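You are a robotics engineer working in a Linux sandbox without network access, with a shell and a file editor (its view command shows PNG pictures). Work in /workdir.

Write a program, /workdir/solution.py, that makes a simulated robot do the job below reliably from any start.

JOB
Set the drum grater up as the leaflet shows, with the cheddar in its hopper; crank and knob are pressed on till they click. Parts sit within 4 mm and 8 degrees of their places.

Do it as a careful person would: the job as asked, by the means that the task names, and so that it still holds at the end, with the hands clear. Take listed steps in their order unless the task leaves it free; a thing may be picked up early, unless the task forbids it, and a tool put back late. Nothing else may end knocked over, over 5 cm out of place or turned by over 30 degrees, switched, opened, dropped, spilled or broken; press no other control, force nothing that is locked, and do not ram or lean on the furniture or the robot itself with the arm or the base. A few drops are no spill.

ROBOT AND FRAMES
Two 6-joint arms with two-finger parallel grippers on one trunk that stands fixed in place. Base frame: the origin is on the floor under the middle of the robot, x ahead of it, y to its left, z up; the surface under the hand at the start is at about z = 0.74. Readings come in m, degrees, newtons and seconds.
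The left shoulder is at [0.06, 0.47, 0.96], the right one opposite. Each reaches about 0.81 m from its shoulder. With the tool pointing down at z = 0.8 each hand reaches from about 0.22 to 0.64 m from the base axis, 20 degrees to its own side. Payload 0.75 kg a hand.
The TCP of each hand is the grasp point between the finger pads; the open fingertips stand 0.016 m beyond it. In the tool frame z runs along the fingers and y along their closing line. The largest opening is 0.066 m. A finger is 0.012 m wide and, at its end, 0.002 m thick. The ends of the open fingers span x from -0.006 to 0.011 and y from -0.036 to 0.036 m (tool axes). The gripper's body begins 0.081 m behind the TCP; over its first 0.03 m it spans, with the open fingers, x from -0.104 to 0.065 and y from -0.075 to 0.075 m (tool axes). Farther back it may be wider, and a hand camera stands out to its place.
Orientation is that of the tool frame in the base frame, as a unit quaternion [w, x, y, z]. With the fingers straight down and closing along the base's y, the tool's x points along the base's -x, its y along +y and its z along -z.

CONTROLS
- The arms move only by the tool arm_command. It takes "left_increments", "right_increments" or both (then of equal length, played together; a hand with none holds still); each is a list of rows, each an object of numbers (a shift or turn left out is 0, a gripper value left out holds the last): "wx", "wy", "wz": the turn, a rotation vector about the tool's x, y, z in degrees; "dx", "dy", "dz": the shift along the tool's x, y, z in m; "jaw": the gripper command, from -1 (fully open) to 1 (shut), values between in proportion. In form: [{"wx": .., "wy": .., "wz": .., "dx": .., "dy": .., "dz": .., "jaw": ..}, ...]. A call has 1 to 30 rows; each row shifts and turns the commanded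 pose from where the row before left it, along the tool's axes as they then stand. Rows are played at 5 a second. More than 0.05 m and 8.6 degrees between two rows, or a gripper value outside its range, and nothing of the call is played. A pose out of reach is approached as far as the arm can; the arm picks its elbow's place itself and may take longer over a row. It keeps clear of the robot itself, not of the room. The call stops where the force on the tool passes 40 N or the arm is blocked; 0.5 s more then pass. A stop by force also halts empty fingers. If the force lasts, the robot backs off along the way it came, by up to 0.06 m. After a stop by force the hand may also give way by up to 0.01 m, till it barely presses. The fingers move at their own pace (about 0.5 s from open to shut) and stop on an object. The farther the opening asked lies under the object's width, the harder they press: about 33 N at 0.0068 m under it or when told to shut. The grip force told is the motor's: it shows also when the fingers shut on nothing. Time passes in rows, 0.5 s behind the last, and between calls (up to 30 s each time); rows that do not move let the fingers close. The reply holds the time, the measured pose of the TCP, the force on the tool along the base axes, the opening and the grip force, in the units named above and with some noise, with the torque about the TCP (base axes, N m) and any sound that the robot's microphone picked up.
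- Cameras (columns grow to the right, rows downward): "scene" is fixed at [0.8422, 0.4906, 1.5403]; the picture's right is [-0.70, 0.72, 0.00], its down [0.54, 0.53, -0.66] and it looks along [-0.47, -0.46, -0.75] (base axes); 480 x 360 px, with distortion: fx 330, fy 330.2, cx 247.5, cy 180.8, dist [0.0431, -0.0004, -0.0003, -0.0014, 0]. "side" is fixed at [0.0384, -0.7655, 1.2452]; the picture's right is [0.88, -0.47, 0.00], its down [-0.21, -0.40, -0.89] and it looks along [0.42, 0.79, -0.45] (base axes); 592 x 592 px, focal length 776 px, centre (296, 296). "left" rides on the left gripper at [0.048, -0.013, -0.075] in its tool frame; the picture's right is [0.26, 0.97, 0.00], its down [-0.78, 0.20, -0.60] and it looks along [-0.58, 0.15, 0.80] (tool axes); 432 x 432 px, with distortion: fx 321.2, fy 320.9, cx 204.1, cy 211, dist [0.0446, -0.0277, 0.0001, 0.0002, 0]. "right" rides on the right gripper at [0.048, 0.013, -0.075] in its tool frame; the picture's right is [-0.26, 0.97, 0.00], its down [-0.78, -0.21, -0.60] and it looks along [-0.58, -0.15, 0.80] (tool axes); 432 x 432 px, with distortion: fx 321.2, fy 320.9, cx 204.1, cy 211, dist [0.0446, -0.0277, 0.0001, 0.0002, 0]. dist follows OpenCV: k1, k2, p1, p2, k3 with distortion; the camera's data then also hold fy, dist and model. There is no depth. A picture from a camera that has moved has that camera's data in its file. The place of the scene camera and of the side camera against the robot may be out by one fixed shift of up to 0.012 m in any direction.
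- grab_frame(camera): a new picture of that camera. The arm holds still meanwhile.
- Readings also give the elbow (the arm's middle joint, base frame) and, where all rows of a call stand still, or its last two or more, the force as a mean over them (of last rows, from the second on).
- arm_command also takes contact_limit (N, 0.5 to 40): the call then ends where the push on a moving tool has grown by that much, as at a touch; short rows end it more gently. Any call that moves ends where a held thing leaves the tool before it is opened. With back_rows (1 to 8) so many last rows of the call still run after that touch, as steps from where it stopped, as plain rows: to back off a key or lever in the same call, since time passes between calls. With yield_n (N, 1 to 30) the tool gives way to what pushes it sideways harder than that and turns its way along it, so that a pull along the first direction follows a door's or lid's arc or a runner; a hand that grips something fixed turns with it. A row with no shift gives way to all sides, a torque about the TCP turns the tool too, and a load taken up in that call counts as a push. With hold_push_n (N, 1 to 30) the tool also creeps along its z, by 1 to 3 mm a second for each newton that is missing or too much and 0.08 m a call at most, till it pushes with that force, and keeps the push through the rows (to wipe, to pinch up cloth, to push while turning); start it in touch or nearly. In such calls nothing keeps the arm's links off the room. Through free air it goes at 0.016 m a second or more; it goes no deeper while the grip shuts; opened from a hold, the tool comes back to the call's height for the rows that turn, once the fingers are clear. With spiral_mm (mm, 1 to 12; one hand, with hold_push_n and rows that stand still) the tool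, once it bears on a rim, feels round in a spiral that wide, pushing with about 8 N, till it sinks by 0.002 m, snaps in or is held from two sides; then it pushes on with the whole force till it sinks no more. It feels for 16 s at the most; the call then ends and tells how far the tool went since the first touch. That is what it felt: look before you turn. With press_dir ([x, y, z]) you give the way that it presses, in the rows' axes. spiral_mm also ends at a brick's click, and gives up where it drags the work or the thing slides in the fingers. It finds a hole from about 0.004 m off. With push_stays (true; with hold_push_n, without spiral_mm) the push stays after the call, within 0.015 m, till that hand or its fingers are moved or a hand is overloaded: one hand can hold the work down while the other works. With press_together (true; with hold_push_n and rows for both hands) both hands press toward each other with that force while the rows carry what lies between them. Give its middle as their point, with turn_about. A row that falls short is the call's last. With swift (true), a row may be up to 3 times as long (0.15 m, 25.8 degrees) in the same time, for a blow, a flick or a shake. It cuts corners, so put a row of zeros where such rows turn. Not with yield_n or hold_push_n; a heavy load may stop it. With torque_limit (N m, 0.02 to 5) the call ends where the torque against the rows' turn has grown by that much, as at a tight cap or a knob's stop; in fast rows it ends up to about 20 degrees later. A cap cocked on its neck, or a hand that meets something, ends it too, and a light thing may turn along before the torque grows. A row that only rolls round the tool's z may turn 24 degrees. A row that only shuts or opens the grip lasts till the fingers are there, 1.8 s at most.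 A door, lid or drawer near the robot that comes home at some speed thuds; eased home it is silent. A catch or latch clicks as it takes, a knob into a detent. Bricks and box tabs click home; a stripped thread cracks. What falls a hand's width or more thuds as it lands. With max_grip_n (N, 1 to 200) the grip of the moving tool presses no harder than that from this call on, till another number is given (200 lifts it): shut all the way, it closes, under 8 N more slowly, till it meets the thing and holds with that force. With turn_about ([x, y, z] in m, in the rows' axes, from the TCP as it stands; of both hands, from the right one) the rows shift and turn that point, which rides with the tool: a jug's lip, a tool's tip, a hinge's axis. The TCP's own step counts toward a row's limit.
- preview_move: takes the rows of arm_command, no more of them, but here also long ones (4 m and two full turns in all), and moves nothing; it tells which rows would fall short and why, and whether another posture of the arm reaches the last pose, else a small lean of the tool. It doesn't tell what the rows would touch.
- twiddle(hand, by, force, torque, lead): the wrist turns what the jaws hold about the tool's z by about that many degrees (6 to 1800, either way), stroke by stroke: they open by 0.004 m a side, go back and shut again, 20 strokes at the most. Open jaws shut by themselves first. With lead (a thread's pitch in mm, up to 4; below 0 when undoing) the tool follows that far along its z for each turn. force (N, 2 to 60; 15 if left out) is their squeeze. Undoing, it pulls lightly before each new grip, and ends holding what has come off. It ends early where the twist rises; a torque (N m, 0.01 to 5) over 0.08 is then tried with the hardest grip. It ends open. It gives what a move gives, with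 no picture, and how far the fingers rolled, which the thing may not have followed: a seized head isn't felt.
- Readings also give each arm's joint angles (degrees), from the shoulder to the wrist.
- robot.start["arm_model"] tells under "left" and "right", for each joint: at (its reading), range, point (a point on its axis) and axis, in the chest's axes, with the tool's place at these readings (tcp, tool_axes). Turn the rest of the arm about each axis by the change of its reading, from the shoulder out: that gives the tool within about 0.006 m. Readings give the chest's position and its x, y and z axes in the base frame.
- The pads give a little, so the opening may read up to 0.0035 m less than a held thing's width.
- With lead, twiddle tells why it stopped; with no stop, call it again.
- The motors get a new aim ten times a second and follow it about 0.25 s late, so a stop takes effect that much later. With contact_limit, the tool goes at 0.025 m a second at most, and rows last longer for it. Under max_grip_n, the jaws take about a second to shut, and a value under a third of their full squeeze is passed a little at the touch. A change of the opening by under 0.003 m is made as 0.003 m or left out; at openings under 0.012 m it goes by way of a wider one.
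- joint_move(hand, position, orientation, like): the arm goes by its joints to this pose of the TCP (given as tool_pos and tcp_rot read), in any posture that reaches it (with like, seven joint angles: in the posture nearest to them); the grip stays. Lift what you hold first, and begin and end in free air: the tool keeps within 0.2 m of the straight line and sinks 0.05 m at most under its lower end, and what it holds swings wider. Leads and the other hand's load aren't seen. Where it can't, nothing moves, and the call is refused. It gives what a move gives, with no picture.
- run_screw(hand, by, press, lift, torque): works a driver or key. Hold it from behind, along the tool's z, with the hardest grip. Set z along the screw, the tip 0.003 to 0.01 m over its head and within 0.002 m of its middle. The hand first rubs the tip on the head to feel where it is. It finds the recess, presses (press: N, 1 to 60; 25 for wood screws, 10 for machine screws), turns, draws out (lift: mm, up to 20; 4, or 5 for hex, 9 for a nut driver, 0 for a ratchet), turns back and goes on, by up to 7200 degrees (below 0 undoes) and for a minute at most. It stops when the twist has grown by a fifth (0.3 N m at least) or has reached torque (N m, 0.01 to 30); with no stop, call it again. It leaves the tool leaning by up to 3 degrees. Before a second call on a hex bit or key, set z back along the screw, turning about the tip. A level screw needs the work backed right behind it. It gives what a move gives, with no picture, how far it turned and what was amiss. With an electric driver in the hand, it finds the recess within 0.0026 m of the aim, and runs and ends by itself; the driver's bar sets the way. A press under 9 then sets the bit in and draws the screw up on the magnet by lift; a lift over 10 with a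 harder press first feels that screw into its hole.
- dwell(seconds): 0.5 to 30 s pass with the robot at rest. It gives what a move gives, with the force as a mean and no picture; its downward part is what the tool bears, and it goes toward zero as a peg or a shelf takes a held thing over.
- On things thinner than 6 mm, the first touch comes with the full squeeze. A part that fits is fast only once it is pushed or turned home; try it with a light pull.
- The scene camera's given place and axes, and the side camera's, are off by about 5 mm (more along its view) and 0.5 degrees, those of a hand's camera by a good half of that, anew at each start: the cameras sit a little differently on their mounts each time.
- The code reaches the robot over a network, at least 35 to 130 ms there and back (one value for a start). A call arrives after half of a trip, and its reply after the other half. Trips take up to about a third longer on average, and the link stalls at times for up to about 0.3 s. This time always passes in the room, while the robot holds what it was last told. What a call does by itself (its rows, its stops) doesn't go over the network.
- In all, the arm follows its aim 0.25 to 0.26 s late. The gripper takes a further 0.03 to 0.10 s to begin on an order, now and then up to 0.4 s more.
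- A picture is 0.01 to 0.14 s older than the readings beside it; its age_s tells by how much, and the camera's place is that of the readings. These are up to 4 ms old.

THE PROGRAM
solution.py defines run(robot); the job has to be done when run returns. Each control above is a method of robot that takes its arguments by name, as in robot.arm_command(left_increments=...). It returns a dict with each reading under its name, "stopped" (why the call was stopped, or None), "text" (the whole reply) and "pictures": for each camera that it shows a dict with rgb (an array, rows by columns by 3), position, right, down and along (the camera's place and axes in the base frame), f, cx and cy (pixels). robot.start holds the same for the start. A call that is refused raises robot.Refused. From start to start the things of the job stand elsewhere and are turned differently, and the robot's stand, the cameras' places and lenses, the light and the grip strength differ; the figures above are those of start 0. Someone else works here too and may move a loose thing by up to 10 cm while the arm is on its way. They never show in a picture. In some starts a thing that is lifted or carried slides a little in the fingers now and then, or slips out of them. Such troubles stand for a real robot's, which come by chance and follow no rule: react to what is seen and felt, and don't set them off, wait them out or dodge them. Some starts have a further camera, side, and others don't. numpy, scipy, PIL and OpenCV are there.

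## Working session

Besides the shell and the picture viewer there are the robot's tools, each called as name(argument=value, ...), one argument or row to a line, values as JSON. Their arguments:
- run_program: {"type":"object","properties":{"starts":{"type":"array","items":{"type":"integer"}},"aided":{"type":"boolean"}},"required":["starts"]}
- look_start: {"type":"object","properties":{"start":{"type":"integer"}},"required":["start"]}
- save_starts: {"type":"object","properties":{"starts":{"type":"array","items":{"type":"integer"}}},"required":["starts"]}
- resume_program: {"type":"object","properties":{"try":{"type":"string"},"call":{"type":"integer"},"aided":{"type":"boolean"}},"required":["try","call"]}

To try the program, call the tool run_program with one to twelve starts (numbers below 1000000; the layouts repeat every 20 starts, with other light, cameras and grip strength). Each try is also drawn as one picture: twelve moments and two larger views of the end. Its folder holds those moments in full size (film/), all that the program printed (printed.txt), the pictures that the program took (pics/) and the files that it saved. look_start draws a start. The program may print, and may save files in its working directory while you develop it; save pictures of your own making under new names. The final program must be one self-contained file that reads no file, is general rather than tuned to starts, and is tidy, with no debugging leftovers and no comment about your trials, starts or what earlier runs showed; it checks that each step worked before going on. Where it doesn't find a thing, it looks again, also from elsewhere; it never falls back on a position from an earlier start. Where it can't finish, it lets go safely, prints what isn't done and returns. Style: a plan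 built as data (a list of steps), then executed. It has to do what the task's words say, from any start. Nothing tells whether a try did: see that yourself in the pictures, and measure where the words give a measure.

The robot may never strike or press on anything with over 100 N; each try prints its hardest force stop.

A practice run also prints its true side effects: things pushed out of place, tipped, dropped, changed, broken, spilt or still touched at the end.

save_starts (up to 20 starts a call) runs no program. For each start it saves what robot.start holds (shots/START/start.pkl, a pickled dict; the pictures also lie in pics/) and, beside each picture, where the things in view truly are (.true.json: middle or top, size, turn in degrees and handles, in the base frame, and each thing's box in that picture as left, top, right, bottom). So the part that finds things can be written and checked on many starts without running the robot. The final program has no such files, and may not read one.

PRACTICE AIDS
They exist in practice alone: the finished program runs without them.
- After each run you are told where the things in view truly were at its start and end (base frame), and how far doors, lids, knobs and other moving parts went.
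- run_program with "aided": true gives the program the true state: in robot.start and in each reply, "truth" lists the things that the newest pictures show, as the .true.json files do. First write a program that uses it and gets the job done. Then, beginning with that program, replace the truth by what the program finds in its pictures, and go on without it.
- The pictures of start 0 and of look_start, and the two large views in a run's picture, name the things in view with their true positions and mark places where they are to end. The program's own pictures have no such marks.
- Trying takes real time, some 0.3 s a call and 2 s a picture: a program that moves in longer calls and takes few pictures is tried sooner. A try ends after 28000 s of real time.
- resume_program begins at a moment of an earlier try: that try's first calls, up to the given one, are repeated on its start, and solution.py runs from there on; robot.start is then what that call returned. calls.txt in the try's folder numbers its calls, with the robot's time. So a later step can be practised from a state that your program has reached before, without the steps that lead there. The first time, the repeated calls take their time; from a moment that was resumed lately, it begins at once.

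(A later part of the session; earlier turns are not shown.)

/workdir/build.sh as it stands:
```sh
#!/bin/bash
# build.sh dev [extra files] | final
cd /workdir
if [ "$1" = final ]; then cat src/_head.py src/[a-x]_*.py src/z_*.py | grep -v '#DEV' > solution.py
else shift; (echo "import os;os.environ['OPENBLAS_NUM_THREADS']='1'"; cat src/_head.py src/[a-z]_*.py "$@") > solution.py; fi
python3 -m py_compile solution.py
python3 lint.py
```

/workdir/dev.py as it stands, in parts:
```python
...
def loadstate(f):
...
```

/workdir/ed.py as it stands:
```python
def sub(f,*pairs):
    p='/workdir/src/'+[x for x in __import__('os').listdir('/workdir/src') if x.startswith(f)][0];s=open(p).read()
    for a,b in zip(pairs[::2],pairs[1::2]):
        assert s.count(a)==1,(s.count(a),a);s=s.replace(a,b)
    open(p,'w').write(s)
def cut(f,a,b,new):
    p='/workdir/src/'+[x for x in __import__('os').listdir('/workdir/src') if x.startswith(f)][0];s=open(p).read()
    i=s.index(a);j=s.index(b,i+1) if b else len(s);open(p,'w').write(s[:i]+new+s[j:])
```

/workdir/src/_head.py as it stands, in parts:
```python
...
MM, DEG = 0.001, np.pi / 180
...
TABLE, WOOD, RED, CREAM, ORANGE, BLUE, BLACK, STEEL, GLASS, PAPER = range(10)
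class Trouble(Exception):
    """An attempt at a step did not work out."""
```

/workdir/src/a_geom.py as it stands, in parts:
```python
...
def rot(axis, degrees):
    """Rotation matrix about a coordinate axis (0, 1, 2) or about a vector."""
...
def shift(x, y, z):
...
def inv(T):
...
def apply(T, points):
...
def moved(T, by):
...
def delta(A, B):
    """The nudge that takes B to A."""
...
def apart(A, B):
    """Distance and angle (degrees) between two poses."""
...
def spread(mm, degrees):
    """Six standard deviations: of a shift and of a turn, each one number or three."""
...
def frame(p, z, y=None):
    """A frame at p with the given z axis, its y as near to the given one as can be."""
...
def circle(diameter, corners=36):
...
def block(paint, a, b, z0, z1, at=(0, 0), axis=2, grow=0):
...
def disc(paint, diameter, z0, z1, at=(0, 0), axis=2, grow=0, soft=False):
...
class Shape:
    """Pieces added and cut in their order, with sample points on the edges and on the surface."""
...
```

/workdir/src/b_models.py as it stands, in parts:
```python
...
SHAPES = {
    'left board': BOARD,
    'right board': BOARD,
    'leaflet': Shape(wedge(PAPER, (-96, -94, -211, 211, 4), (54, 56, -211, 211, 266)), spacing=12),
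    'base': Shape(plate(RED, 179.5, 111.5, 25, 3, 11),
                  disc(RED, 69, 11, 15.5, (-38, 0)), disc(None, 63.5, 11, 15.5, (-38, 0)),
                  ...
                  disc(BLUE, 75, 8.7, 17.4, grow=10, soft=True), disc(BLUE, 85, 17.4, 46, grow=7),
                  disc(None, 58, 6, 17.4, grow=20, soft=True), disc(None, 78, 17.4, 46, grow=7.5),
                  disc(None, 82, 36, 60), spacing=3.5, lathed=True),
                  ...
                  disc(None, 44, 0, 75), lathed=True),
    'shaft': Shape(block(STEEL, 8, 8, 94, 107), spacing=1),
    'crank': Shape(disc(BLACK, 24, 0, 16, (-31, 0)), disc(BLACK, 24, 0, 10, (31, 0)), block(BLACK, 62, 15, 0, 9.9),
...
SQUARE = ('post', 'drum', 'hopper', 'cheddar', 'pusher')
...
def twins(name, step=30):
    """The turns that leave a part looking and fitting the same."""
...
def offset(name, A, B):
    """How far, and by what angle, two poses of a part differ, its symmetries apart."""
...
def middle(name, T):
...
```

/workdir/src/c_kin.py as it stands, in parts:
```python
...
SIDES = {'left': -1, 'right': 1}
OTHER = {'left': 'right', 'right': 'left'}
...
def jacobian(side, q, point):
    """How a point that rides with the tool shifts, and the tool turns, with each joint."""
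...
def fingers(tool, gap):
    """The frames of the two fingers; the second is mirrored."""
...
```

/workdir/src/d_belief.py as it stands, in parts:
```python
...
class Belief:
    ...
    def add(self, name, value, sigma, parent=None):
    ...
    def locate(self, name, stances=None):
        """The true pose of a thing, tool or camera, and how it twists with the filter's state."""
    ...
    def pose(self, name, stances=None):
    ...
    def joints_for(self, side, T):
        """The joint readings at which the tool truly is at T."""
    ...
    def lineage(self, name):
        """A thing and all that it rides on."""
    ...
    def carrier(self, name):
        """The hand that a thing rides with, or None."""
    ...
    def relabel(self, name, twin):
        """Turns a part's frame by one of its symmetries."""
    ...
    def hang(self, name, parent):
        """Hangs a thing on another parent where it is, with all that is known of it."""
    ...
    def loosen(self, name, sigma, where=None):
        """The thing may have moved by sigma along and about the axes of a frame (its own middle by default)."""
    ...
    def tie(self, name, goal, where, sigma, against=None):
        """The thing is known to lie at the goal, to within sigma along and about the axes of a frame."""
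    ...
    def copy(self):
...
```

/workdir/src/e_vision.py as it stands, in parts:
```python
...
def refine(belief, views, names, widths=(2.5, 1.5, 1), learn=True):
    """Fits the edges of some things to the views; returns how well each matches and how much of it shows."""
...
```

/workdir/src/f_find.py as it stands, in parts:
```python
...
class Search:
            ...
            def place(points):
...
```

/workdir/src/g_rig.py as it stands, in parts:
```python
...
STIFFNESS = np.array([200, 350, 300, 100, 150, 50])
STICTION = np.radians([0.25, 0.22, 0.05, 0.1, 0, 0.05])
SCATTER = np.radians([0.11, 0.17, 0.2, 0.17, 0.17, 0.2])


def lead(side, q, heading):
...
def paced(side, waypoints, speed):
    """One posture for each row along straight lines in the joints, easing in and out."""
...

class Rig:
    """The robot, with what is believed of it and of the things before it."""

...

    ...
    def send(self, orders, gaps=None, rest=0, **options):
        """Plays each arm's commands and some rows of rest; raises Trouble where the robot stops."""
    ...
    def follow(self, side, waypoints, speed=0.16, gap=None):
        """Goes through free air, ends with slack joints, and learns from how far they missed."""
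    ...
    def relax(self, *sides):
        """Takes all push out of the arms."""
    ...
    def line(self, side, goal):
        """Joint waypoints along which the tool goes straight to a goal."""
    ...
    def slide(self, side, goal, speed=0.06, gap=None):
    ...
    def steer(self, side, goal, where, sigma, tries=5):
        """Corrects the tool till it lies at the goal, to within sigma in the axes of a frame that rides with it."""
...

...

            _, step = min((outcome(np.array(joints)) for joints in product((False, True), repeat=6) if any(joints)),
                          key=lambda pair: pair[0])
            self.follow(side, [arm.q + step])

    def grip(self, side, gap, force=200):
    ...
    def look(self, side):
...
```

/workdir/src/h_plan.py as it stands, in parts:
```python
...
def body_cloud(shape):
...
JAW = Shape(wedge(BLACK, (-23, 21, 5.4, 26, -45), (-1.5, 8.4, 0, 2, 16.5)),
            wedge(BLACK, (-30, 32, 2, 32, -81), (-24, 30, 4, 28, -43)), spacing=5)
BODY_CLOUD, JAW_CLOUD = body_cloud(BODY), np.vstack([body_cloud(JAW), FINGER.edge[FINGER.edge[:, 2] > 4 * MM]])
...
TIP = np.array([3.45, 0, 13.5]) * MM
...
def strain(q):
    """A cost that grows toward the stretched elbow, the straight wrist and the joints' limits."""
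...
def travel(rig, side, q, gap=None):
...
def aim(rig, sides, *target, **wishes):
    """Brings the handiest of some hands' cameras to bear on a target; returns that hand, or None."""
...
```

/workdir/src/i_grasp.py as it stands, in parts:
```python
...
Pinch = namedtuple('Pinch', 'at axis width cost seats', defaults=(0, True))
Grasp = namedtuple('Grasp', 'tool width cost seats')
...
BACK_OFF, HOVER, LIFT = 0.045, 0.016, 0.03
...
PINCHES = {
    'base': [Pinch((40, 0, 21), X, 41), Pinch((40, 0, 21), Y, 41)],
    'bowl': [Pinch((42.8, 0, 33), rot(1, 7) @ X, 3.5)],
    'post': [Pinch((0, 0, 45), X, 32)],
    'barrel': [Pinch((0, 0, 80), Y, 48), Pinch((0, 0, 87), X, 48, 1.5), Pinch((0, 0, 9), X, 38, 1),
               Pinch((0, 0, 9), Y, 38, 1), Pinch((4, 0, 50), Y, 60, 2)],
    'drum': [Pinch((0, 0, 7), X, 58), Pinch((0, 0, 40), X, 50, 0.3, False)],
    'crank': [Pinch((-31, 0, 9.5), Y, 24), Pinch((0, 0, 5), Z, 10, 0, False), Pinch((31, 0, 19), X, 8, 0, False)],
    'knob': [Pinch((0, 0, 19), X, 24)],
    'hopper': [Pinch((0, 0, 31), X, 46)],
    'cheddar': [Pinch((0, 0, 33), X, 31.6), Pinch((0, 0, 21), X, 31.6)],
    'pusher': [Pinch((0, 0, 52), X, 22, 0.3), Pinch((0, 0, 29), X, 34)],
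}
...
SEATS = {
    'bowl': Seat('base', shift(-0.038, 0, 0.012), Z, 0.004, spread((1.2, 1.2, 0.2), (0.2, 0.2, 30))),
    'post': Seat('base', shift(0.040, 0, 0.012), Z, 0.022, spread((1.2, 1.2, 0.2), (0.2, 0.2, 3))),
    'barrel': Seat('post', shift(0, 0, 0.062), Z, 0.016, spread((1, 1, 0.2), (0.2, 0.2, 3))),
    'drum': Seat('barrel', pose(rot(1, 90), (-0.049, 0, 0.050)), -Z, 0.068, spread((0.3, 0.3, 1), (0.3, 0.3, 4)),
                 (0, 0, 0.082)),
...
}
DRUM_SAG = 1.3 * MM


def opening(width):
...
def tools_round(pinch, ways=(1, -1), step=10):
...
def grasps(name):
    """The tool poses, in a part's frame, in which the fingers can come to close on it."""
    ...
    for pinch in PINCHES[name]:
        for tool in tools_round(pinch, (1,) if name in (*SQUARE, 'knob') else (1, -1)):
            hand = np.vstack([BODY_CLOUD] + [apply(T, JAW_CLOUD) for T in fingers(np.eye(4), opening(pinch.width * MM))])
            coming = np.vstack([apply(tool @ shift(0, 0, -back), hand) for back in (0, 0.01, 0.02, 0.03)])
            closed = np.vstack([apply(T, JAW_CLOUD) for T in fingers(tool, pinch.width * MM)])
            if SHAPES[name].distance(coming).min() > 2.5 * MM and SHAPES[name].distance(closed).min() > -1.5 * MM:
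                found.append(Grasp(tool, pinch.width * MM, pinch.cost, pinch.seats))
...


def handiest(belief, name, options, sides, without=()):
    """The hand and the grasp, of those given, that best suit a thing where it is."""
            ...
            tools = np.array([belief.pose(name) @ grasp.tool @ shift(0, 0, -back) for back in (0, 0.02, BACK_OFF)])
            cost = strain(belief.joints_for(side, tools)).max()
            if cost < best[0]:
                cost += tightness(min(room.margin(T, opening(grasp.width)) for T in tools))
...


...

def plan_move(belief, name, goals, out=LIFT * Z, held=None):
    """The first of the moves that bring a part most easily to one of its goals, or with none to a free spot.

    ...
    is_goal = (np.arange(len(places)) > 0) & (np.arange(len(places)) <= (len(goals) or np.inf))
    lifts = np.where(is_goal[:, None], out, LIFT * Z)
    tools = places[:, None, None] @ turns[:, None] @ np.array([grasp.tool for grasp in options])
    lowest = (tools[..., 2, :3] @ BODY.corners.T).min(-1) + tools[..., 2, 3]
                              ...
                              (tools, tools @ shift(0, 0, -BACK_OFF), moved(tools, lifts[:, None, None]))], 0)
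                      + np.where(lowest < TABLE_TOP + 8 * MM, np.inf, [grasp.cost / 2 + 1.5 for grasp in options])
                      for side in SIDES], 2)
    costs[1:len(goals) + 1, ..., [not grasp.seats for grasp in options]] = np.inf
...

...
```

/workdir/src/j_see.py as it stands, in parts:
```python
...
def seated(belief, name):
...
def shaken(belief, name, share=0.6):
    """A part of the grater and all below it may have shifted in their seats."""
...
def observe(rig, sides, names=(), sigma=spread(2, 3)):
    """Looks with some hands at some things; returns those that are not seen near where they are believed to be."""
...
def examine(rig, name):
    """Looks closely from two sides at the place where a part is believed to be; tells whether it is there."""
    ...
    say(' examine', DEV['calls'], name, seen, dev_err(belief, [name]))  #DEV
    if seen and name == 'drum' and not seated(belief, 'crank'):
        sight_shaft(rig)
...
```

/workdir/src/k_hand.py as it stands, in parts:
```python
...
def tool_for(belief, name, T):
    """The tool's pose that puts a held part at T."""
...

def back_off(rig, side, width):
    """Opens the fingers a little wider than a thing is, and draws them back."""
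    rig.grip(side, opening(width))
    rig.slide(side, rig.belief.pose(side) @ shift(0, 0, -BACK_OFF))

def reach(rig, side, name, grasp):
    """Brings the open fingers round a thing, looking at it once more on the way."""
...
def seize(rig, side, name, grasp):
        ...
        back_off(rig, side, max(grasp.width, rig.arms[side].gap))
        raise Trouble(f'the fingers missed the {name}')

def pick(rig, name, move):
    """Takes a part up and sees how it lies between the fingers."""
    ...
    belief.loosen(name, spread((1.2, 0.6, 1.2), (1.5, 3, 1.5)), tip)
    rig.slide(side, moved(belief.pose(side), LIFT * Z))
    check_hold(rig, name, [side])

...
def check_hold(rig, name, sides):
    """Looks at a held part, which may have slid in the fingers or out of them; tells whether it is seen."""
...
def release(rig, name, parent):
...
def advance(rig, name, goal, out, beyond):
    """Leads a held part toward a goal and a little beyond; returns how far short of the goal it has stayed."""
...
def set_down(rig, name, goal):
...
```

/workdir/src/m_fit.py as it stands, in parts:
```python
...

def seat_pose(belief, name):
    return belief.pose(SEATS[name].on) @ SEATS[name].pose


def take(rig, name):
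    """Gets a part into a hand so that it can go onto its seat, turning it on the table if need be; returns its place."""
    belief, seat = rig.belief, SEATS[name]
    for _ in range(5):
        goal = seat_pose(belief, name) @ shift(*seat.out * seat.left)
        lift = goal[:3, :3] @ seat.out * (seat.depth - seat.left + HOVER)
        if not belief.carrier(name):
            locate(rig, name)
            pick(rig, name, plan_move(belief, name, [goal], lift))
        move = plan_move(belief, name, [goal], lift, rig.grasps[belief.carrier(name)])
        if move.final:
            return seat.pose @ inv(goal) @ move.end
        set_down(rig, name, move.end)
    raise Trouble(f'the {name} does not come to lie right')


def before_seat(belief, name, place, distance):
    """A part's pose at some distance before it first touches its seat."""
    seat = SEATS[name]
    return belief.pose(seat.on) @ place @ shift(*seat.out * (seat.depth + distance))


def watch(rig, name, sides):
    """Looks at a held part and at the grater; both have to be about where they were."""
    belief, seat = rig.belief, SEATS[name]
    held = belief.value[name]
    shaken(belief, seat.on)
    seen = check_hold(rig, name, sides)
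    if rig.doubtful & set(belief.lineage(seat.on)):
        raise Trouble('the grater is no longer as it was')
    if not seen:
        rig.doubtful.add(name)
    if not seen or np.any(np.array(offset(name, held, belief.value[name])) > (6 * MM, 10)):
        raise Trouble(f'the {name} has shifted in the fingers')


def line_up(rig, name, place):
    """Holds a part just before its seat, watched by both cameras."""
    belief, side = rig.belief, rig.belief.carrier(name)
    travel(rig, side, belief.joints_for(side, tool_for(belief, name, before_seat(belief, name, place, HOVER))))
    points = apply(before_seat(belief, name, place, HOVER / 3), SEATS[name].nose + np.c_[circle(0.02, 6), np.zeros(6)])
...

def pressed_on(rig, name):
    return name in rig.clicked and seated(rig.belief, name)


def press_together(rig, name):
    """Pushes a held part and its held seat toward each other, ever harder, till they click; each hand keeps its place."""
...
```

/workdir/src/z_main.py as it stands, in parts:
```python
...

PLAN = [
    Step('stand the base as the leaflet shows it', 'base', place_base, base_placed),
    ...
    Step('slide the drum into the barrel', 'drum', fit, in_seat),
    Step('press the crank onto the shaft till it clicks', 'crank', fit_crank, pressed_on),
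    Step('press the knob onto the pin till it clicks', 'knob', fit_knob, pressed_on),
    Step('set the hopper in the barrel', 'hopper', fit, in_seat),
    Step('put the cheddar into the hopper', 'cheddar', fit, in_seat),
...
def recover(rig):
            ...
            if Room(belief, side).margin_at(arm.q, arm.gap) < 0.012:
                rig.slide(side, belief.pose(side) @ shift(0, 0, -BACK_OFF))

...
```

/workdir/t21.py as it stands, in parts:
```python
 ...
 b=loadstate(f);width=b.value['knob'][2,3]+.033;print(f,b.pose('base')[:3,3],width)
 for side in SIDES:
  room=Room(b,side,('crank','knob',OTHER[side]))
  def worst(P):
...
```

```bash
cd /workdir && cat > e1.py <<'E'
from ed import *
sub('b_', """                  disc(None, 58, 6, 17.4, grow=20, soft=True), disc(None, 78, 17.4, 46, grow=7.5),""",
 """                  disc(None, 58, 6, 17.4, grow=20, soft=True), disc(None, 78, 17.4, 46, grow=7.5),""",
 "'shaft': Shape(block(STEEL, 8, 8, 94, 107), spacing=1),", "'shaft': Shape(block(STEEL, 8, 8, 94, 105), block(STEEL, 8, 8, 105, 107, grow=-2), spacing=1),")
sub('d_', "        for side in SIDES:\n            self.add((side, 'stand')", "        self.missed = []\n        for side in SIDES:\n            self.add((side, 'stand')")
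sub('g_', '''class Rig:
''', '''def stroke(J, out):
    """The joints' step for each metre along a line. Every joint that moves adds scatter, so the way may slant a little."""
    def outcome(joints):
        step, weights = np.zeros(6), np.repeat((2 * MM, 0.2 * MM), 3)
        step[joints] = np.linalg.lstsq(weights[:, None] * J[:, joints], weights * np.r_[out, 0, 0, 0], rcond=None)[0]
        step /= max(out @ J[:3] @ step, 1e-9)
        scatter = (J[:3] - np.outer(J[:3] @ step, out @ J[:3])) * joints * SCATTER
        return np.sum(scatter ** 2) + np.sum((weights * (J @ step - np.r_[out, 0, 0, 0])) ** 2), step

    return min(map(outcome, JOINT_SETS), key=lambda pair: pair[0])[1]


class Rig:
''', '''            _, step = min((outcome(np.array(joints)) for joints in product((False, True), repeat=6) if any(joints)),
                          key=lambda pair: pair[0])
            self.follow(side, [arm.q + step])''', '''            self.follow(side, [arm.q + min(map(outcome, JOINT_SETS), key=lambda pair: pair[0])[1]])''',
 "0.17, 0.17, 0.2])\n", "0.17, 0.17, 0.2])\nJOINT_SETS = np.array(list(product((False, True), repeat=6))[1:])\n")
sub('i_', """    'post': [Pinch((0, 0, 45), X, 32)],""", """    'post': [Pinch((0, 0, 45), X, 32), Pinch((0, 0, 70), X, 22, 1.5), Pinch((0, 0, 10), X, 26, 1.5, False)],""",
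 """Pinch((0, 0, 40), X, 50, 0.3, False)],""", """Pinch((0, 0, 40), X, 50, 0.3, False), Pinch((25.5, 0, 9), X, 7, 2, False)],""",
 """    'knob': [Pinch((0, 0, 19), X, 24)],
    'hopper': [Pinch((0, 0, 31), X, 46)],
    'cheddar': [Pinch((0, 0, 33), X, 31.6), Pinch((0, 0, 21), X, 31.6)],
    'pusher': [Pinch((0, 0, 52), X, 22, 0.3), Pinch((0, 0, 29), X, 34)],""",
 """    'knob': [Pinch((0, 0, 19), X, 24), Pinch((0, 0, 16.5), Z, 33, 1.5, False)],
    'hopper': [Pinch((0, 0, 31), X, 46), Pinch((0, 0, 44), X, 46, 1), Pinch((20.5, 0, 42), X, 5, 2, False),
               Pinch((0, 0, 15), X, 46, 1, False), Pinch((20.5, 0, 15), X, 5, 2, False)],
    'cheddar': [Pinch((0, 0, 33), X, 31.6), Pinch((0, 0, 21), X, 31.6), Pinch((0, 0, 21), Z, 41.6, 1, False)],
    'pusher': [Pinch((0, 0, 52), X, 22, 0.3), Pinch((0, 0, 26), X, 34), Pinch((0, 0, 39), X, 44)],""",
 """        for tool in tools_round(pinch, (1,) if name in (*SQUARE, 'knob') else (1, -1)):""",
 """        mirrored = name in (*SQUARE, 'knob') and pinch.axis is X and not pinch.at[0]
        for tool in tools_round(pinch, (1,) if mirrored else (1, -1)):""",
 """            closed = np.vstack([apply(T, JAW_CLOUD) for T in fingers(tool, pinch.width * MM)])
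            if SHAPES[name].distance(coming).min() > 2.5 * MM and SHAPES[name].distance(closed).min() > -1.5 * MM:""",
 """            closed = np.vstack([apply(inv(T), body_cloud(SHAPES[name])) for T in fingers(tool, pinch.width * MM)])
            if SHAPES[name].distance(coming).min() > 2.5 * MM and JAW.distance(closed).min() > -1.5 * MM:""",
 """            cost = strain(belief.joints_for(side, tools)).max()
""", """            cost = strain(belief.joints_for(side, tools)).max() + grasp.cost
""",
 '''def plan_move(belief, name, goals, out=LIFT * Z, held=None):''', '''def seat_pose(belief, name):
    return belief.pose(SEATS[name].on) @ SEATS[name].pose


def way_out(belief, name, T):
    """The shift that takes a part clear of a place: straight out of its seat if it sticks in that, else upward."""
    seat = SEATS[name]
    if seat.on in belief:
        home = seat_pose(belief, name)
        out, off = home[:3, :3] @ seat.out, middle(name, T) - middle(name, home)
        if np.linalg.norm(np.cross(off, out)) < 0.012 and -0.01 < off @ out < seat.depth + 5 * MM:
            return out * (seat.depth + HOVER - off @ out)
    return LIFT * Z


def plan_move(belief, name, goals, held=None):''',
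 "    lifts = np.where(is_goal[:, None], out, LIFT * Z)\n", "    lifts = np.array([way_out(belief, name, T) for T in places])\n    shunned = [grasp.cost / 2 + 1.5 + belief.missed.count((name, grasp.width)) for grasp in options]\n",
 "np.inf, [grasp.cost / 2 + 1.5 for grasp in options])\n                      for side", "np.inf, shunned) for side")
sub('j_', "name == 'drum' and not seated(belief, 'crank'):", "name == 'drum' and not seated(belief, name):")
sub('k_', "        raise Trouble(f'the fingers missed the {name}')", "        rig.belief.missed.append((name, grasp.width))\n        raise Trouble(f'the fingers missed the {name}')",
 "moved(belief.pose(side), LIFT * Z))\n    check_hold", "moved(belief.pose(side), way_out(belief, name, belief.pose(name))))\n    check_hold")
cut('m_', 'def seat_pose', None, '''def take(rig, name):
    """Gets a part into a hand so that it can go onto its seat, turning it on the table if need be; returns its place."""
    belief, seat = rig.belief, SEATS[name]
    for other in set(map(belief.load, SIDES)) - {name, None}:
        put_aside(rig, other)
    for _ in range(5):
        goal = seat_pose(belief, name) @ shift(*seat.out * seat.left)
        if not belief.carrier(name):
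            locate(rig, name)
            pick(rig, name, plan_move(belief, name, [goal]))
        move = plan_move(belief, name, [goal], rig.grasps[belief.carrier(name)])
        if move.final:
            dev_save(rig, name)  #DEV
            return seat.pose @ inv(goal) @ move.end
        set_down(rig, name, move.end)
    raise Trouble(f'the {name} does not come to lie right')


def watch(rig, name, sides):
    """Looks at a held part and at the grater; both have to be about where they were."""
    belief, seat = rig.belief, SEATS[name]
    held = belief.value[name]
    shaken(belief, seat.on)
    seen = check_hold(rig, name, sides)
    if rig.doubtful & set(belief.lineage(seat.on)):
        raise Trouble('the grater is no longer as it was')
    if not seen:
        rig.doubtful.add(name)
    if not seen or np.any(np.array(offset(name, held, belief.value[name])) > (6 * MM, 10)):
        raise Trouble(f'the {name} has shifted in the fingers')


def given_way(rig, name, sides):
    """How far the cameras see a part of the loosely stacked grater pushed from where it stood."""
    trial, views = rig.belief.copy(), [rig.look(side) for side in sides]
    trial.loosen('post', spread(1, 4), trial.pose('post'))
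    shaken(trial, name, 1)
    refine(trial, views, trial.lineage(name), (12, 8, 5, 3, 1.5))
    dev_views(trial, views, 'given')  #DEV
    say('   given way', delta(trial.pose(name), rig.belief.pose(name)) / spread(1, 1))  #DEV
    return middle(name, trial.pose(name)) - middle(name, rig.belief.pose(name))


class Fitting:
    """A part on its way into its seat. It begins held just before the seat, watched by both cameras."""

    def __init__(self, rig, name):
        self.rig, self.name, self.seat, self.place = rig, name, SEATS[name], take(rig, name)
        belief, self.side = rig.belief, rig.belief.carrier(name)
        travel(rig, self.side, belief.joints_for(self.side, tool_for(belief, name, self.at(self.seat.depth + HOVER))))
        points = apply(self.at(self.seat.depth + HOVER / 3), self.seat.nose + np.c_[circle(0.02, 6), np.zeros(6)])
        eye = belief.pose((self.side, 'mount'))[:3, 3]
        helped = aim(rig, [OTHER[self.side]], points, 0.16, [eye], rise=30, without=[name])
        self.sides = list(SIDES) if helped else [self.side]
        watch(rig, name, self.sides)

    def at(self, left):
        """The part's pose with some of its way in still left."""
        return self.rig.belief.pose(self.seat.on) @ self.place @ shift(*self.seat.out * left)

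    def slide_to(self, left):
        self.rig.slide(self.side, tool_for(self.rig.belief, self.name, self.at(left)), 0.04)

    def short_of(self, left):
        """How far the part has stayed short of a point on its way, not counting what the grater has given."""
        goal, nose = self.at(left), self.seat.nose
        out, off = goal[:3, :3] @ self.seat.out, apply(self.rig.belief.pose(self.name), nose) - apply(goal, nose)
        say('   short', self.name, left, off @ goal[:3, :3] / MM, self.rig.arms[self.side].force)  #DEV
        if np.linalg.norm(np.cross(off, out)) > 4.5 * MM:
            return np.inf
        given = -given_way(self.rig, self.seat.on, self.sides) @ out if self.name in ('drum', 'knob') else 0
        return off @ out + max(given - 1.5 * MM, 0)

    def dip(self, left, nose, aside):
        """Aims a point of the part at a narrow place and dips it in; tells whether it went in."""
        rig, belief, arm = self.rig, self.rig.belief, self.rig.arms[self.side]
        mouth, depth = self.at(left - 0.5 * MM) @ shift(*aside), min(left, 7 * MM)
        out, point = mouth[:3, :3] @ self.seat.out, apply(mouth, nose)
        J = jacobian(self.side, arm.q + belief.value[self.side, 'joints'], point)
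        step = stroke(J, out)
        start = moved(mouth, J[:3] @ step * 4.5 * MM)
        where = frame(apply(start, nose), J[:3] @ step, start[:3, 1])
        rig.steer(self.side, tool_for(belief, self.name, start), where, spread((0.7, 0.7, 2), 1.5), 6)
        ahead = (apply(belief.pose(self.name), nose) - point) @ out + depth + MM
        say('   stroke', np.degrees(step * ahead), J[:3] @ step)  #DEV
        rig.send({self.side: arm.orders(paced(self.side, [arm.q, arm.q - step * ahead], 0.03))})
        return self.short_of(left) < -min(left - 2.2 * MM, 3.5 * MM)

    def lead_on(self):
        """Leads the part on as far as the hand is to take it; tells whether it got there."""
        for beyond in (2 * MM, 5 * MM, 8 * MM):
            goal = self.at(self.seat.left)
            advance(self.rig, self.name, goal, goal[:3, :3] @ self.seat.out, beyond)
            short = self.short_of(self.seat.left)
            if not 1.5 * MM < short < 0.012 - beyond:
                break
        return short < 1.5 * MM or self.name in self.rig.clicked

    def insert(self):
        """Tries the part at each narrow place till it passes, and lets go of it in its seat; else draws it out again."""
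        gates, misses = [(self.seat.depth, self.seat.nose)] + [SHAFT_HOLE] * (self.name == 'drum'), 0
        try:
            while gates:
                if misses == 7:
                    self.rig.doubtful.add(self.name)
                    raise Trouble(f'the {self.name} does not go in')
                self.slide_to(gates[0][0] + 4.5 * MM)
                watch(self.rig, self.name, self.sides)
                if self.dip(*gates[0], rot(2, 137 * misses) @ X * MM * (misses > 1)) and (gates[1:] or self.lead_on()):
                    gates.pop(0)
                else:
                    misses += 1
                    say('MISS', self.name, len(gates))  #DEV
        finally:
            if gates and self.rig.belief.carrier(self.name) and self.name not in self.rig.clicked:
                self.slide_to(self.seat.depth + HOVER / 2)
        release(self.rig, self.name, self.seat.on)


def confirm(rig, name, sides=()):
    """Sees that a part lies in its seat, looking closer if need be; one that does not is taken as loose again."""
    belief, seat = rig.belief, SEATS[name]

    def rest():
        return moved(seat_pose(belief, name), -Z * DRUM_SAG * (name == 'drum'))

    def in_place():
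        distance, angle = offset(name, belief.pose(name), rest())
        say('FIT', name, round(distance / MM, 1), round(angle, 1))  #DEV
        return distance < 3.8 * MM and angle < 7.5

    shaken(belief, seat.on)
    if not (sides and not observe(rig, sides, [name]) and in_place() or examine(rig, name) and in_place()):
        if name not in belief.parent.values() and name not in rig.clicked:
            belief.hang(name, None)
        raise Trouble(f'the {name} is not seen in its seat')
    belief.relabel(name, min(twins(name, 1), key=lambda twin: apart(belief.value[name] @ twin, seat.pose)[1]))
    belief.tie(name, rest(), rest() @ shift(*SHAPES[name].middle), seat.play, seat.on)


def fit(rig, name):
    """Fits a part that its own weight keeps in its seat."""
    fitting = Fitting(rig, name)
    fitting.insert()
    rig.belief.value[name] = fitting.place
    confirm(rig, name, fitting.sides)


# ---------------------------------------------------------------- the push fits

def butt(rig, side, name, at, way, gap, without=()):
    """Sets the ends of the parted fingers before a face of a thing, so that they can push on it without a grip."""
    options = []
    for sign, angle in product((1, -1), range(-40, 41, 10)):
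        corner = TIP + np.array([-4.5 * np.sign(angle), 0, 3]) * MM
        tool = frame(np.array(at) * MM, way, sign * Y) @ pose(rot(1, angle)) @ shift(*-corner)
        options.append(Grasp(tool, gap * MM - opening(0), (angle / 50) ** 2, True))
    reach(rig, side, name, handiest(rig.belief, name, options, [side], without)[1])


def back_drum(rig):
    """The left fingers keep the drum from being pushed out of the barrel."""
    butt(rig, 'left', 'barrel', (-50.5, 0, 49), X, 49, ['drum'])


def draw_back(rig, side):
    rig.slide(side, rig.belief.pose(side) @ shift(0, 0, -BACK_OFF))


def slide_on(rig, name):
    """Slides the crank or the knob on as far as it goes freely, and sees that it stays."""
    rig.pressing, fitting = name, Fitting(rig, name)
    if name == 'crank':
        fitting.slide_to(fitting.seat.depth + 6 * MM)
        watch(rig, name, fitting.sides)
        back_drum(rig)
    fitting.insert()
    if name == 'crank':
        draw_back(rig, 'left')
    shaken(rig.belief, fitting.seat.on, 1)
    if observe(rig, fitting.sides, [name], spread(2, 5)) and not examine(rig, name):
        rig.belief.hang(name, None)
        raise Trouble(f'the {name} has not stayed on')
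    say('SLID', name, delta(rig.belief.value[name], fitting.place) / spread(1, 1))  #DEV


def press_together(rig, name):
    """Pushes the hands toward each other, ever harder, till a part clicks; each hand keeps its place meanwhile."""
    belief = rig.belief
    out = seat_pose(belief, name)[:3, :3] @ SEATS[name].out
    places = {side: belief.pose(side) @ shift(*TIP) for side in SIDES}
    for _ in range(13):
        tips, orders = {side: belief.pose(side) @ shift(*TIP) for side in SIDES}, {}
        misses = {side: delta(places[side], tips[side]) for side in SIDES}
        closed = out @ (misses['right'] - misses['left'])[:3]
        say('   press', _, *(m[:3] / MM for m in misses.values()), round(closed / MM, 1), *(a.force for a in rig.arms.values()))  #DEV
        if name in rig.clicked or closed > 0.014:
            break
        misses['right'][:3] -= out * closed
        for side, arm in rig.arms.items():
            J = jacobian(side, arm.q, tips[side][:3, 3])
            step = 0.7 * np.linalg.solve(J, misses[side]) - J[:3].T @ out * 3 * SIDES[side] / STIFFNESS
            orders[side] = [arm.told + step / 2, arm.told + step]
        rig.send(orders)
    rig.relax(*SIDES)


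def note_click(rig, name):
    if name not in rig.clicked:
        rig.doubtful.add(name)
        raise Trouble(f'the {name} has not clicked')
    rig.belief.add(name, SEATS[name].pose, SEATS[name].play, SEATS[name].on)
    shaken(rig.belief, 'drum', 1.5)
    observe(rig, SIDES)


def press_crank(rig, name):
    """The right fingers press on the crank's hub while the left ones back the drum."""
    rig.pressing = name
    back_drum(rig)
    butt(rig, 'right', name, (-31, 0, 17), -Z, 14)
    press_together(rig, name)
    for side in SIDES:
        draw_back(rig, side)
    note_click(rig, name)


def press_knob(rig, name):
    """The fingers close over knob and crank together, which loads nothing else."""
    belief, rig.pressing = rig.belief, name
    width = max(belief.value[name][2, 3], 0.012) + 0.033
    options = [Grasp(tool, width, lower / 4, True) for lower in (0, 2, 4)
               for tool in tools_round(Pinch((31 + lower, 0, width / 2 / MM), Z, width / MM), step=4)]
    side, grasp = handiest(belief, 'crank', options, ['right'], [name, 'left'])
    reach(rig, side, 'crank', grasp)
    rig.grip(side, 0)
    say('VISE', rig.clicked, rig.arms[side].gap, width, DEV['grip'][side])  #DEV
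    back_off(rig, side, width)
    note_click(rig, name)


''')
sub('i_', "DRUM_SAG = 1.3 * MM\n", "SHAFT_HOLE = (0.021, (0, 0, 0.107))\nDRUM_SAG = 1.3 * MM\n")
sub('m_', '''def draw_back(rig, side):
    rig.slide(side, rig.belief.pose(side) @ shift(0, 0, -BACK_OFF))


''', '')
sub('k_', '''def back_off(rig''', '''def draw_back(rig, side):
    rig.slide(side, rig.belief.pose(side) @ shift(0, 0, -BACK_OFF))


def back_off(rig''', '''    rig.grip(side, opening(width))
    rig.slide(side, rig.belief.pose(side) @ shift(0, 0, -BACK_OFF))''', '''    rig.grip(side, opening(width))
    draw_back(rig, side)''')
sub('z_', '''PLAN = [''', '''def pressed_on(rig, name):
    return name in rig.clicked and seated(rig.belief, name)


PLAN = [''', '''    Step('press the crank onto the shaft till it clicks', 'crank', fit_crank, pressed_on),
    Step('press the knob onto the pin till it clicks', 'knob', fit_knob, pressed_on),
''', '''    Step('slide the crank onto the shaft', 'crank', slide_on, in_seat),
    Step('press the crank on till it clicks', 'crank', press_crank, pressed_on),
    Step('slide the knob onto the pin', 'knob', slide_on, in_seat),
    Step('press the knob on till it clicks', 'knob', press_knob, pressed_on),
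''', "rig.slide(side, belief.pose(side) @ shift(0, 0, -BACK_OFF))", "draw_back(rig, side)")
E
python3 e1.py && ./build.sh dev && cat t26.py && python3 - <<'E'
from dev import *
import collections
for n in PINCHES:
    t=time.time();print(n,collections.Counter((round(g.width*1000,1),g.cost) for g in grasps(n)),round(time.time()-t,1))
b=loadstate('runs/025_start19/state_339.pk')
t=time.time();plan_move(b,'hopper',[seat_pose(b,'hopper')]);print(time.time()-t)
for f,n,h in (('025_start1/state_107','post','right'),('025_start1/state_232','drum','left'),('025_start1/state_310','crank','right'),('025_start19/state_305','knob','right'),('025_start1/state_202','barrel','left'),('025_start1/state_060','bowl','left')):
    b=loadstate(f'runs/{f}.pk');s=SEATS[n];m=plan_move(b,n,[seat_pose(b,n)],Grasp(0,0,0,True));T=m.end@shift(*s.out*s.depth)
    q=b.joints_for(h,tool_for(b,n,T));J=jacobian(h,q,apply(T,s.nose));st=stroke(J,T[:3,:3]@s.out);print(n,np.degrees(q),np.degrees(st*.012),J@st*.012/spread(1,1))
E
```

```text
from dev import *
VERB[0]=0;rng=np.random.default_rng(int(sys.argv[1]));N=int(sys.argv[2])
got=[]
import dev;dev.say=lambda *a: got.append(a)
for name in sys.argv[3:]:
  res=[];T0=time.process_time()
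  for i in range(N):
    s=rng.choice([0,2,3,4,5,6,7,8,9,10,11,13,14,15,16,17,18,19])
    b=pickle.load(open(f'sv/{s}/belief.pkl','rb'));b.value['base']=workplace(b);b.cradle=middle('drum',b.pose('drum'))[:2]
    for n,seat in SEATS.items():
        if n==name: break
        b.parent[n]=seat.on;b.value[n]=seat.pose
    room=Room(b,'left',(name,'right'))
    while True:
        k=rng.integers(len(RESTS[name]));xy=b.pose('base')[:2,3]+rng.normal(size=2)*[.08,.12]+[0,.06 if name in('barrel','drum','bowl') else -.1]
        T=Search(b,[],name).settled((rot(2,rng.uniform(0,360))@RESTS[name][k])[None],xy[None])[0]
        if b.over_table(xy,.01) and room.distances(apply(moved(T,.002*Z),body_cloud(SHAPES[name]))).min()>0.0005: break
    b.value[name]=T;goal = seat_pose(b, name) @ shift(*seat.out * seat.left)
    try: m=plan_move(b,name,[goal],goal[:3, :3] @ seat.out * (seat.depth - seat.left + HOVER));res.append(len(got[-1][2])-1)
    except Trouble as e: res.append(0);print('  fail',name,'start',s,'rest',k,'xy',xy,'in base',apply(inv(b.pose('base')),[*xy,0])[:2]*1000,'axis',T[:3,2],T[:3,0])
  print(name,res,round((time.process_time()-T0)/N,1),flush=True)
base Counter({(41.0, 0): 60}) 0.1
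bowl Counter({(3.5, 0): 12}) 0.2
post Counter({(32.0, 0): 36, (26.0, 1.5): 22, (22.0, 1.5): 18}) 0.0
barrel Counter({(38.0, 1): 80, (60.0, 2): 60, (48.0, 0): 40, (48.0, 1.5): 10}) 0.6
drum Counter({(50.0, 0.3): 34, (58.0, 0): 30}) 0.2
crank Counter({(24.0, 0): 72, (10.0, 0): 36, (8.0, 0): 32}) 0.1
knob Counter({(33.0, 1.5): 72, (24.0, 0): 36}) 0.1
hopper Counter({(46.0, 1): 72, (46.0, 0): 36}) 0.1
cheddar Counter({(31.6, 0): 72, (41.6, 1): 72}) 0.0
pusher Counter({(44.0, 0): 36, (34.0, 0): 20, (22.0, 0.3): 9}) 0.1
plan hopper [np.int32(0), np.int32(87), np.int64(1)] right [np.float64(2.04), np.float64(2.01), np.float64(1.53), np.float64(1.54)] tool [ 0.18 -0.01 -0.98] [ 0.09 -0.15 -0.98] 0.046
0.3608541488647461
plan post [np.int32(0), np.int64(1)] right [np.float64(0.0), np.float64(1.6)] tool [-0.   -0.77 -0.64] [-0.01  0.64 -0.77] 0.0311
post [44.89 36.27 92.53 54.05 33.64 89.66] [ 0.   -1.23  0.    0.    0.    0.88] [ 2.51  2.74 12.    0.87 -0.31 -0.69]
plan drum [np.int32(0), np.int64(1)] left [np.float64(0.0), np.float64(3.38)] tool [-0.16 -0.75 -0.65] [ 0.   -0.77 -0.64] 0.0565
drum [ 29.98  23.53 112.1   79.36  42.83  61.37] [-2.05  0.    0.   -2.15  2.46  0.  ] [ 0.58 12.01 -0.14  0.03  0.5  -1.18]
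plan crank [np.int32(0), np.int64(1)] right [np.float64(0.0), np.float64(2.18)] tool [-0.18 -0.3  -0.94] [-0.01  0.94 -0.34] 0.0227
crank [  31.32   31.49  113.26  102.19   55.6  -145.62] [-2.14  0.    0.   -3.5   2.17  1.18] [  1.11 -12.02  -0.15  -0.03   0.56   1.53]
plan knob [np.int32(0), np.int64(1)] right [np.float64(0.0), np.float64(1.65)] tool [-0.05  0.33 -0.94] [ 0.05  0.33 -0.94] 0.0223
knob [ 48.95  32.01  95.54  15.91  37.06 -48.1 ] [-1.22  0.    0.    0.    2.76 -1.23] [  0.56 -12.17  -3.01  -1.77   1.69   0.55]
plan barrel [np.int32(0), np.int64(1)] left [np.float64(0.0), np.float64(1.51)] tool [-0.08  0.33 -0.94] [-0.   -0.35 -0.94] 0.0477
barrel [ 49.27  36.94  63.74  17.85  65.08 -44.75] [ 0.   -1.19  0.    0.    0.    0.63] [ 1.43 -2.   12.   -0.88 -0.54  0.58]
plan bowl [np.int32(0), np.int64(1)] left [np.float64(0.0), np.float64(1.5)] tool [ 0.12  0.01 -0.99] [ 0.09 -0.04 -1.  ] 0.0032
bowl [ 51.63  33.55  92.94  -0.08  49.49 115.21] [ 0.   -1.33  0.    0.    0.    0.  ] [ 2.94 -3.71 12.   -1.04 -0.83  0.  ]
```

```bash
cd /workdir && sed -n 108,298p src/a_geom.py
```

```text
# ---------------------------------------------------------------- solid models

class Piece:
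    """A convex solid lofted between two outlines (mm) along an axis; paint None cuts it away."""

    def __init__(self, paint, low, high, z0, z1, at=(0, 0), axis=2, soft=False):
        def lift(outline, z):
            flat = np.column_stack([outline + at, np.full(len(outline), z)])
            return np.roll(flat, (axis + 1) % 3, axis=1) * MM

        self.paint, self.soft = paint, soft
        self.low, self.high = lift(low, z0), lift(high, z1)
        self.sides = unit(np.cross(np.roll(self.low, -1, 0) - self.low, self.high - self.low))
        up = np.eye(3)[axis]
        self.normals = np.vstack([self.sides, -up, up])
        self.offsets = np.r_[(self.sides * self.low).sum(1), -z0 * MM, z1 * MM]


def rectangle(a, b):
    return np.array([[a, b], [-a, b], [-a, -b], [a, -b]]) / 2


def circle(diameter, corners=36):
    a = (np.arange(corners) + 0.5) * 2 * np.pi / corners
    return np.column_stack([np.cos(a), np.sin(a)]) * diameter / (1 + np.cos(np.pi / corners))


def block(paint, a, b, z0, z1, at=(0, 0), axis=2, grow=0):
    return Piece(paint, rectangle(a, b), rectangle(a + grow, b + grow), z0, z1, at, axis)


def disc(paint, diameter, z0, z1, at=(0, 0), axis=2, grow=0, soft=False):
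    corners = 36 if diameter > 30 else 20
    return Piece(paint, circle(diameter, corners), circle(diameter + grow, corners), z0, z1, at, axis, soft)


def plate(paint, a, b, radius, z0, z1):
    """A slab with round corners and soft edges, which show only in its outline."""
    middles = np.repeat(rectangle(a - 2 * radius, b - 2 * radius), 5, axis=0)
    angles = np.radians(np.repeat(np.arange(4) * 90, 5) + np.tile(np.linspace(0, 90, 5), 4))
    outline = middles + radius * np.column_stack([np.cos(angles), np.sin(angles)])
    return Piece(paint, outline, outline, z0, z1, soft=True)


def wedge(paint, low, high):
    """A solid between two rectangles, each given as x0, x1, y0, y1, z."""
    ends = [np.array([[x1, y1], [x0, y1], [x0, y0], [x1, y0]], float) for x0, x1, y0, y1, _ in (low, high)]
    return Piece(paint, *ends, low[4], high[4])


class Shape:
    """Pieces added and cut in their order, with sample points on the edges and on the surface."""

    def __init__(self, *pieces, spacing=2.5, lathed=False):
        self.pieces, self.spacing, self.lathed = pieces, spacing * MM, lathed
        self.normals = np.vstack([p.normals for p in pieces]).astype(np.float32)
        self.offsets = np.concatenate([p.offsets for p in pieces]).astype(np.float32)
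        self.starts = np.cumsum([0] + [len(p.offsets) for p in pieces[:-1]])
        self.paints = np.array([-1 if p.paint is None else p.paint for p in pieces])
        self.corners = np.vstack([np.vstack([p.low, p.high]) for p in pieces if p.paint is not None])
        self.middle = (self.corners.min(0) + self.corners.max(0)) / 2
        self.radius = np.linalg.norm(self.corners - self.middle, axis=1).max()
        self._sample_edges()
        self._sample_skin()

    def _depths(self, points):
        heights = self.normals @ np.asarray(points, np.float32).T - self.offsets[:, None]
        return np.array([rows.max(0) for rows in np.split(heights, self.starts[1:])])

    def _paint_of(self, within):
        paint = np.full(within.shape[1:], -1)
        for k, colour in enumerate(self.paints):
            paint[within[k]] = colour
        return paint

    def paint_at(self, points):
        """The paint of the solid at each point, -1 in the air."""
        return self._paint_of(self._depths(points) < 0)

    def distance(self, points):
        """A lower bound of each point's distance from the solid, negative inside."""
        out = np.full(len(points), np.inf)
        for depth, colour in zip(self._depths(points), self.paints):
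            out = np.minimum(out, depth) if colour >= 0 else np.maximum(out, -depth)
        return out

    def cast(self, eye, rays, reach=9.0):
        """The distance at which each ray meets the solid (9 where it does not), and the paint there."""
        ahead = rays @ (self.middle - eye)
        near = (np.sum((self.middle - eye) ** 2) - ahead ** 2 < self.radius ** 2) & (ahead - self.radius < reach)
        distance, paint = np.full(len(rays), 9.0), np.full(len(rays), -1)
        if near.any():
            slope = self.normals @ rays[near].T.astype(np.float32) + np.float32(1e-12)
            t = (self.offsets - self.normals @ eye.astype(np.float32))[:, None] / slope
            enter = np.array([r.max(0) for r in np.split(np.where(slope < 0, t, 0), self.starts[1:])])
            leave = np.array([r.min(0) for r in np.split(np.where(slope > 0, t, 9), self.starts[1:])])
            probe = np.where(self.paints[:, None] >= 0, enter, leave) + 5e-5
            paints = self._paint_of((probe > enter[:, None]) & (probe < leave[:, None]))
            probe[paints < 0] = 9
            distance[near], paint[near] = probe.min(0), paints[probe.argmin(0), np.arange(near.sum())]
        return distance, paint

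    def hides(self, eye, points):
        """Whether the solid lies between the eye and each point."""
        length = np.linalg.norm(points - eye, axis=1)
        return self.cast(eye, (points - eye) / length[:, None], length)[0] < length - 0.8 * MM

    def _sample_edges(self):
        rows, lines = [], 0
        for piece in self.pieces:
            is_round = len(piece.low) > 8
            for ring, cap in zip((piece.low, piece.high), piece.normals[-2:]):
                for a, b, side in zip(ring, np.roll(ring, -1, 0), piece.sides):
                    rows.append((a, b, lines, side * piece.soft, cap * piece.soft))
                    lines += not is_round
                lines += 1
            for a, b, before, after in zip(piece.low, piece.high, np.roll(piece.sides, 1, 0), piece.sides):
                rows.append((a, b, lines, before * is_round, after * is_round))
                lines += 1
        a, b, line, before, after = (np.array(column) for column in zip(*rows))
        counts = np.maximum(1, np.round(np.linalg.norm(b - a, axis=1) / self.spacing)).astype(int)
        row = np.repeat(np.arange(len(a)), counts)
        share = np.concatenate([(np.arange(n) + 0.5) / n for n in counts])
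        points, along = a[row] + (b - a)[row] * share[:, None], unit(b - a)[row]
        # A ring of probes round each sample tells whether the finished solid has an edge there.
        u = unit(np.cross(along, np.eye(3)[np.abs(along).argmin(1)]))
        angles = (np.arange(24) + 0.5) * np.pi / 12
        spokes = u[:, None] * np.cos(angles)[:, None] + np.cross(along, u)[:, None] * np.sin(angles)[:, None]
        paint = np.stack([self.paint_at(points + 0.2 * MM * spokes[:, k]) for k in range(24)], 1)
        filled = paint >= 0
        index = np.arange(len(points))
        first = (filled & ~np.roll(filled, 1, 1)).argmax(1)
        last = (filled & ~np.roll(filled, -1, 1)).argmax(1)
        amount, smooth = filled.sum(1), before[row].any(1)
        gentle = (before * after).sum(1)[row] > 0.5
        crease = (np.abs(amount - 12) > 1) | (paint[index, first] != paint[index, last])
        keep = (amount > 1) & (amount < 23) & np.where(gentle, np.abs(amount - 12) <= 2, crease)
        twins = cKDTree(np.c_[points, np.abs(along) * 0.01]).query_pairs(0.3 * MM, output_type='ndarray')
        keep[twins[keep[twins[:, 0]], 1]] = False
        self.edge, self.along, self.line = points[keep], along[keep], line[row][keep]
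        self.outward = -unit((spokes * filled[..., None]).sum(1))[keep]
        self.before, self.after, self.smooth = before[row][keep], after[row][keep], smooth[keep]
        self.src = (row[keep], share[keep])  #DEV

    def _sample_skin(self):
        rng = np.random.default_rng(0)
        points, normals = [], []
        for piece in self.pieces:
            a, b = piece.low, piece.high
            c, d = np.roll(a, -1, 0), np.roll(b, -1, 0)
            faces = [(a, c, d, piece.sides), (a, d, b, piece.sides),
                     (a, c, a * 0 + a.mean(0), a * 0 + piece.normals[-2]),
                     (b, d, b * 0 + b.mean(0), b * 0 + piece.normals[-1])]
            p, q, r, n = (np.vstack(column) for column in zip(*faces))
            area = np.linalg.norm(np.cross(q - p, r - p), axis=1) / 2
            pick = rng.choice(len(area), int(area.sum() / (1.6 * self.spacing) ** 2) + 1, p=area / area.sum())
            w = rng.dirichlet(np.ones(3), len(pick))
            points.append(p[pick] * w[:, :1] + q[pick] * w[:, 1:2] + r[pick] * w[:, 2:])
            normals.append(n[pick] * (-1 if piece.paint is None else 1))
        points, normals = np.vstack(points), np.vstack(normals)
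        paint = self.paint_at(points - 0.1 * MM * normals)
        keep = rng.permutation(np.flatnonzero((paint >= 0) & (self.paint_at(points + 0.1 * MM * normals) < 0)))
        self.skin, self.skin_normal, self.skin_paint = points[keep], normals[keep], paint[keep]

    def edges_from(self, eye):
        """Indices of the edge samples that show from the eye; glass hides none."""
        rays = self.edge - eye
        turning = (rays * self.before).sum(1) * (rays * self.after).sum(1) < 0
        index = np.flatnonzero(~self.smooth | turning)
        if self.paints[0] == GLASS:
            return index
        return index[~self.hides(eye, self.edge[index] + 0.25 * MM * self.outward[index])]

    @cached_property
    def aspects(self):
        """For each of ASPECTS, a fixed number of the edge and surface samples that show from there."""
        def evenly(index, weight, n):
            total = np.cumsum(weight)
            return index[np.searchsorted(total, (np.arange(n) + 0.5) / n * total[-1])]

        edges, skins = [], []
        for way in ASPECTS:
            eye = self.middle + way * (0.22 + self.radius)
            index = self.edges_from(eye)
            edges.append(evenly(index, np.sqrt(1.001 - (self.along[index] @ way) ** 2), 64))
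            index = np.flatnonzero(self.skin_normal[:400] @ way > 0)
            hidden = self.hides(eye, self.skin[index] + 0.25 * MM * self.skin_normal[index])
            skins.append(evenly(index, self.skin_normal[index] @ way * (1.001 - hidden), 32))
        return np.array(edges), np.array(skins)
```

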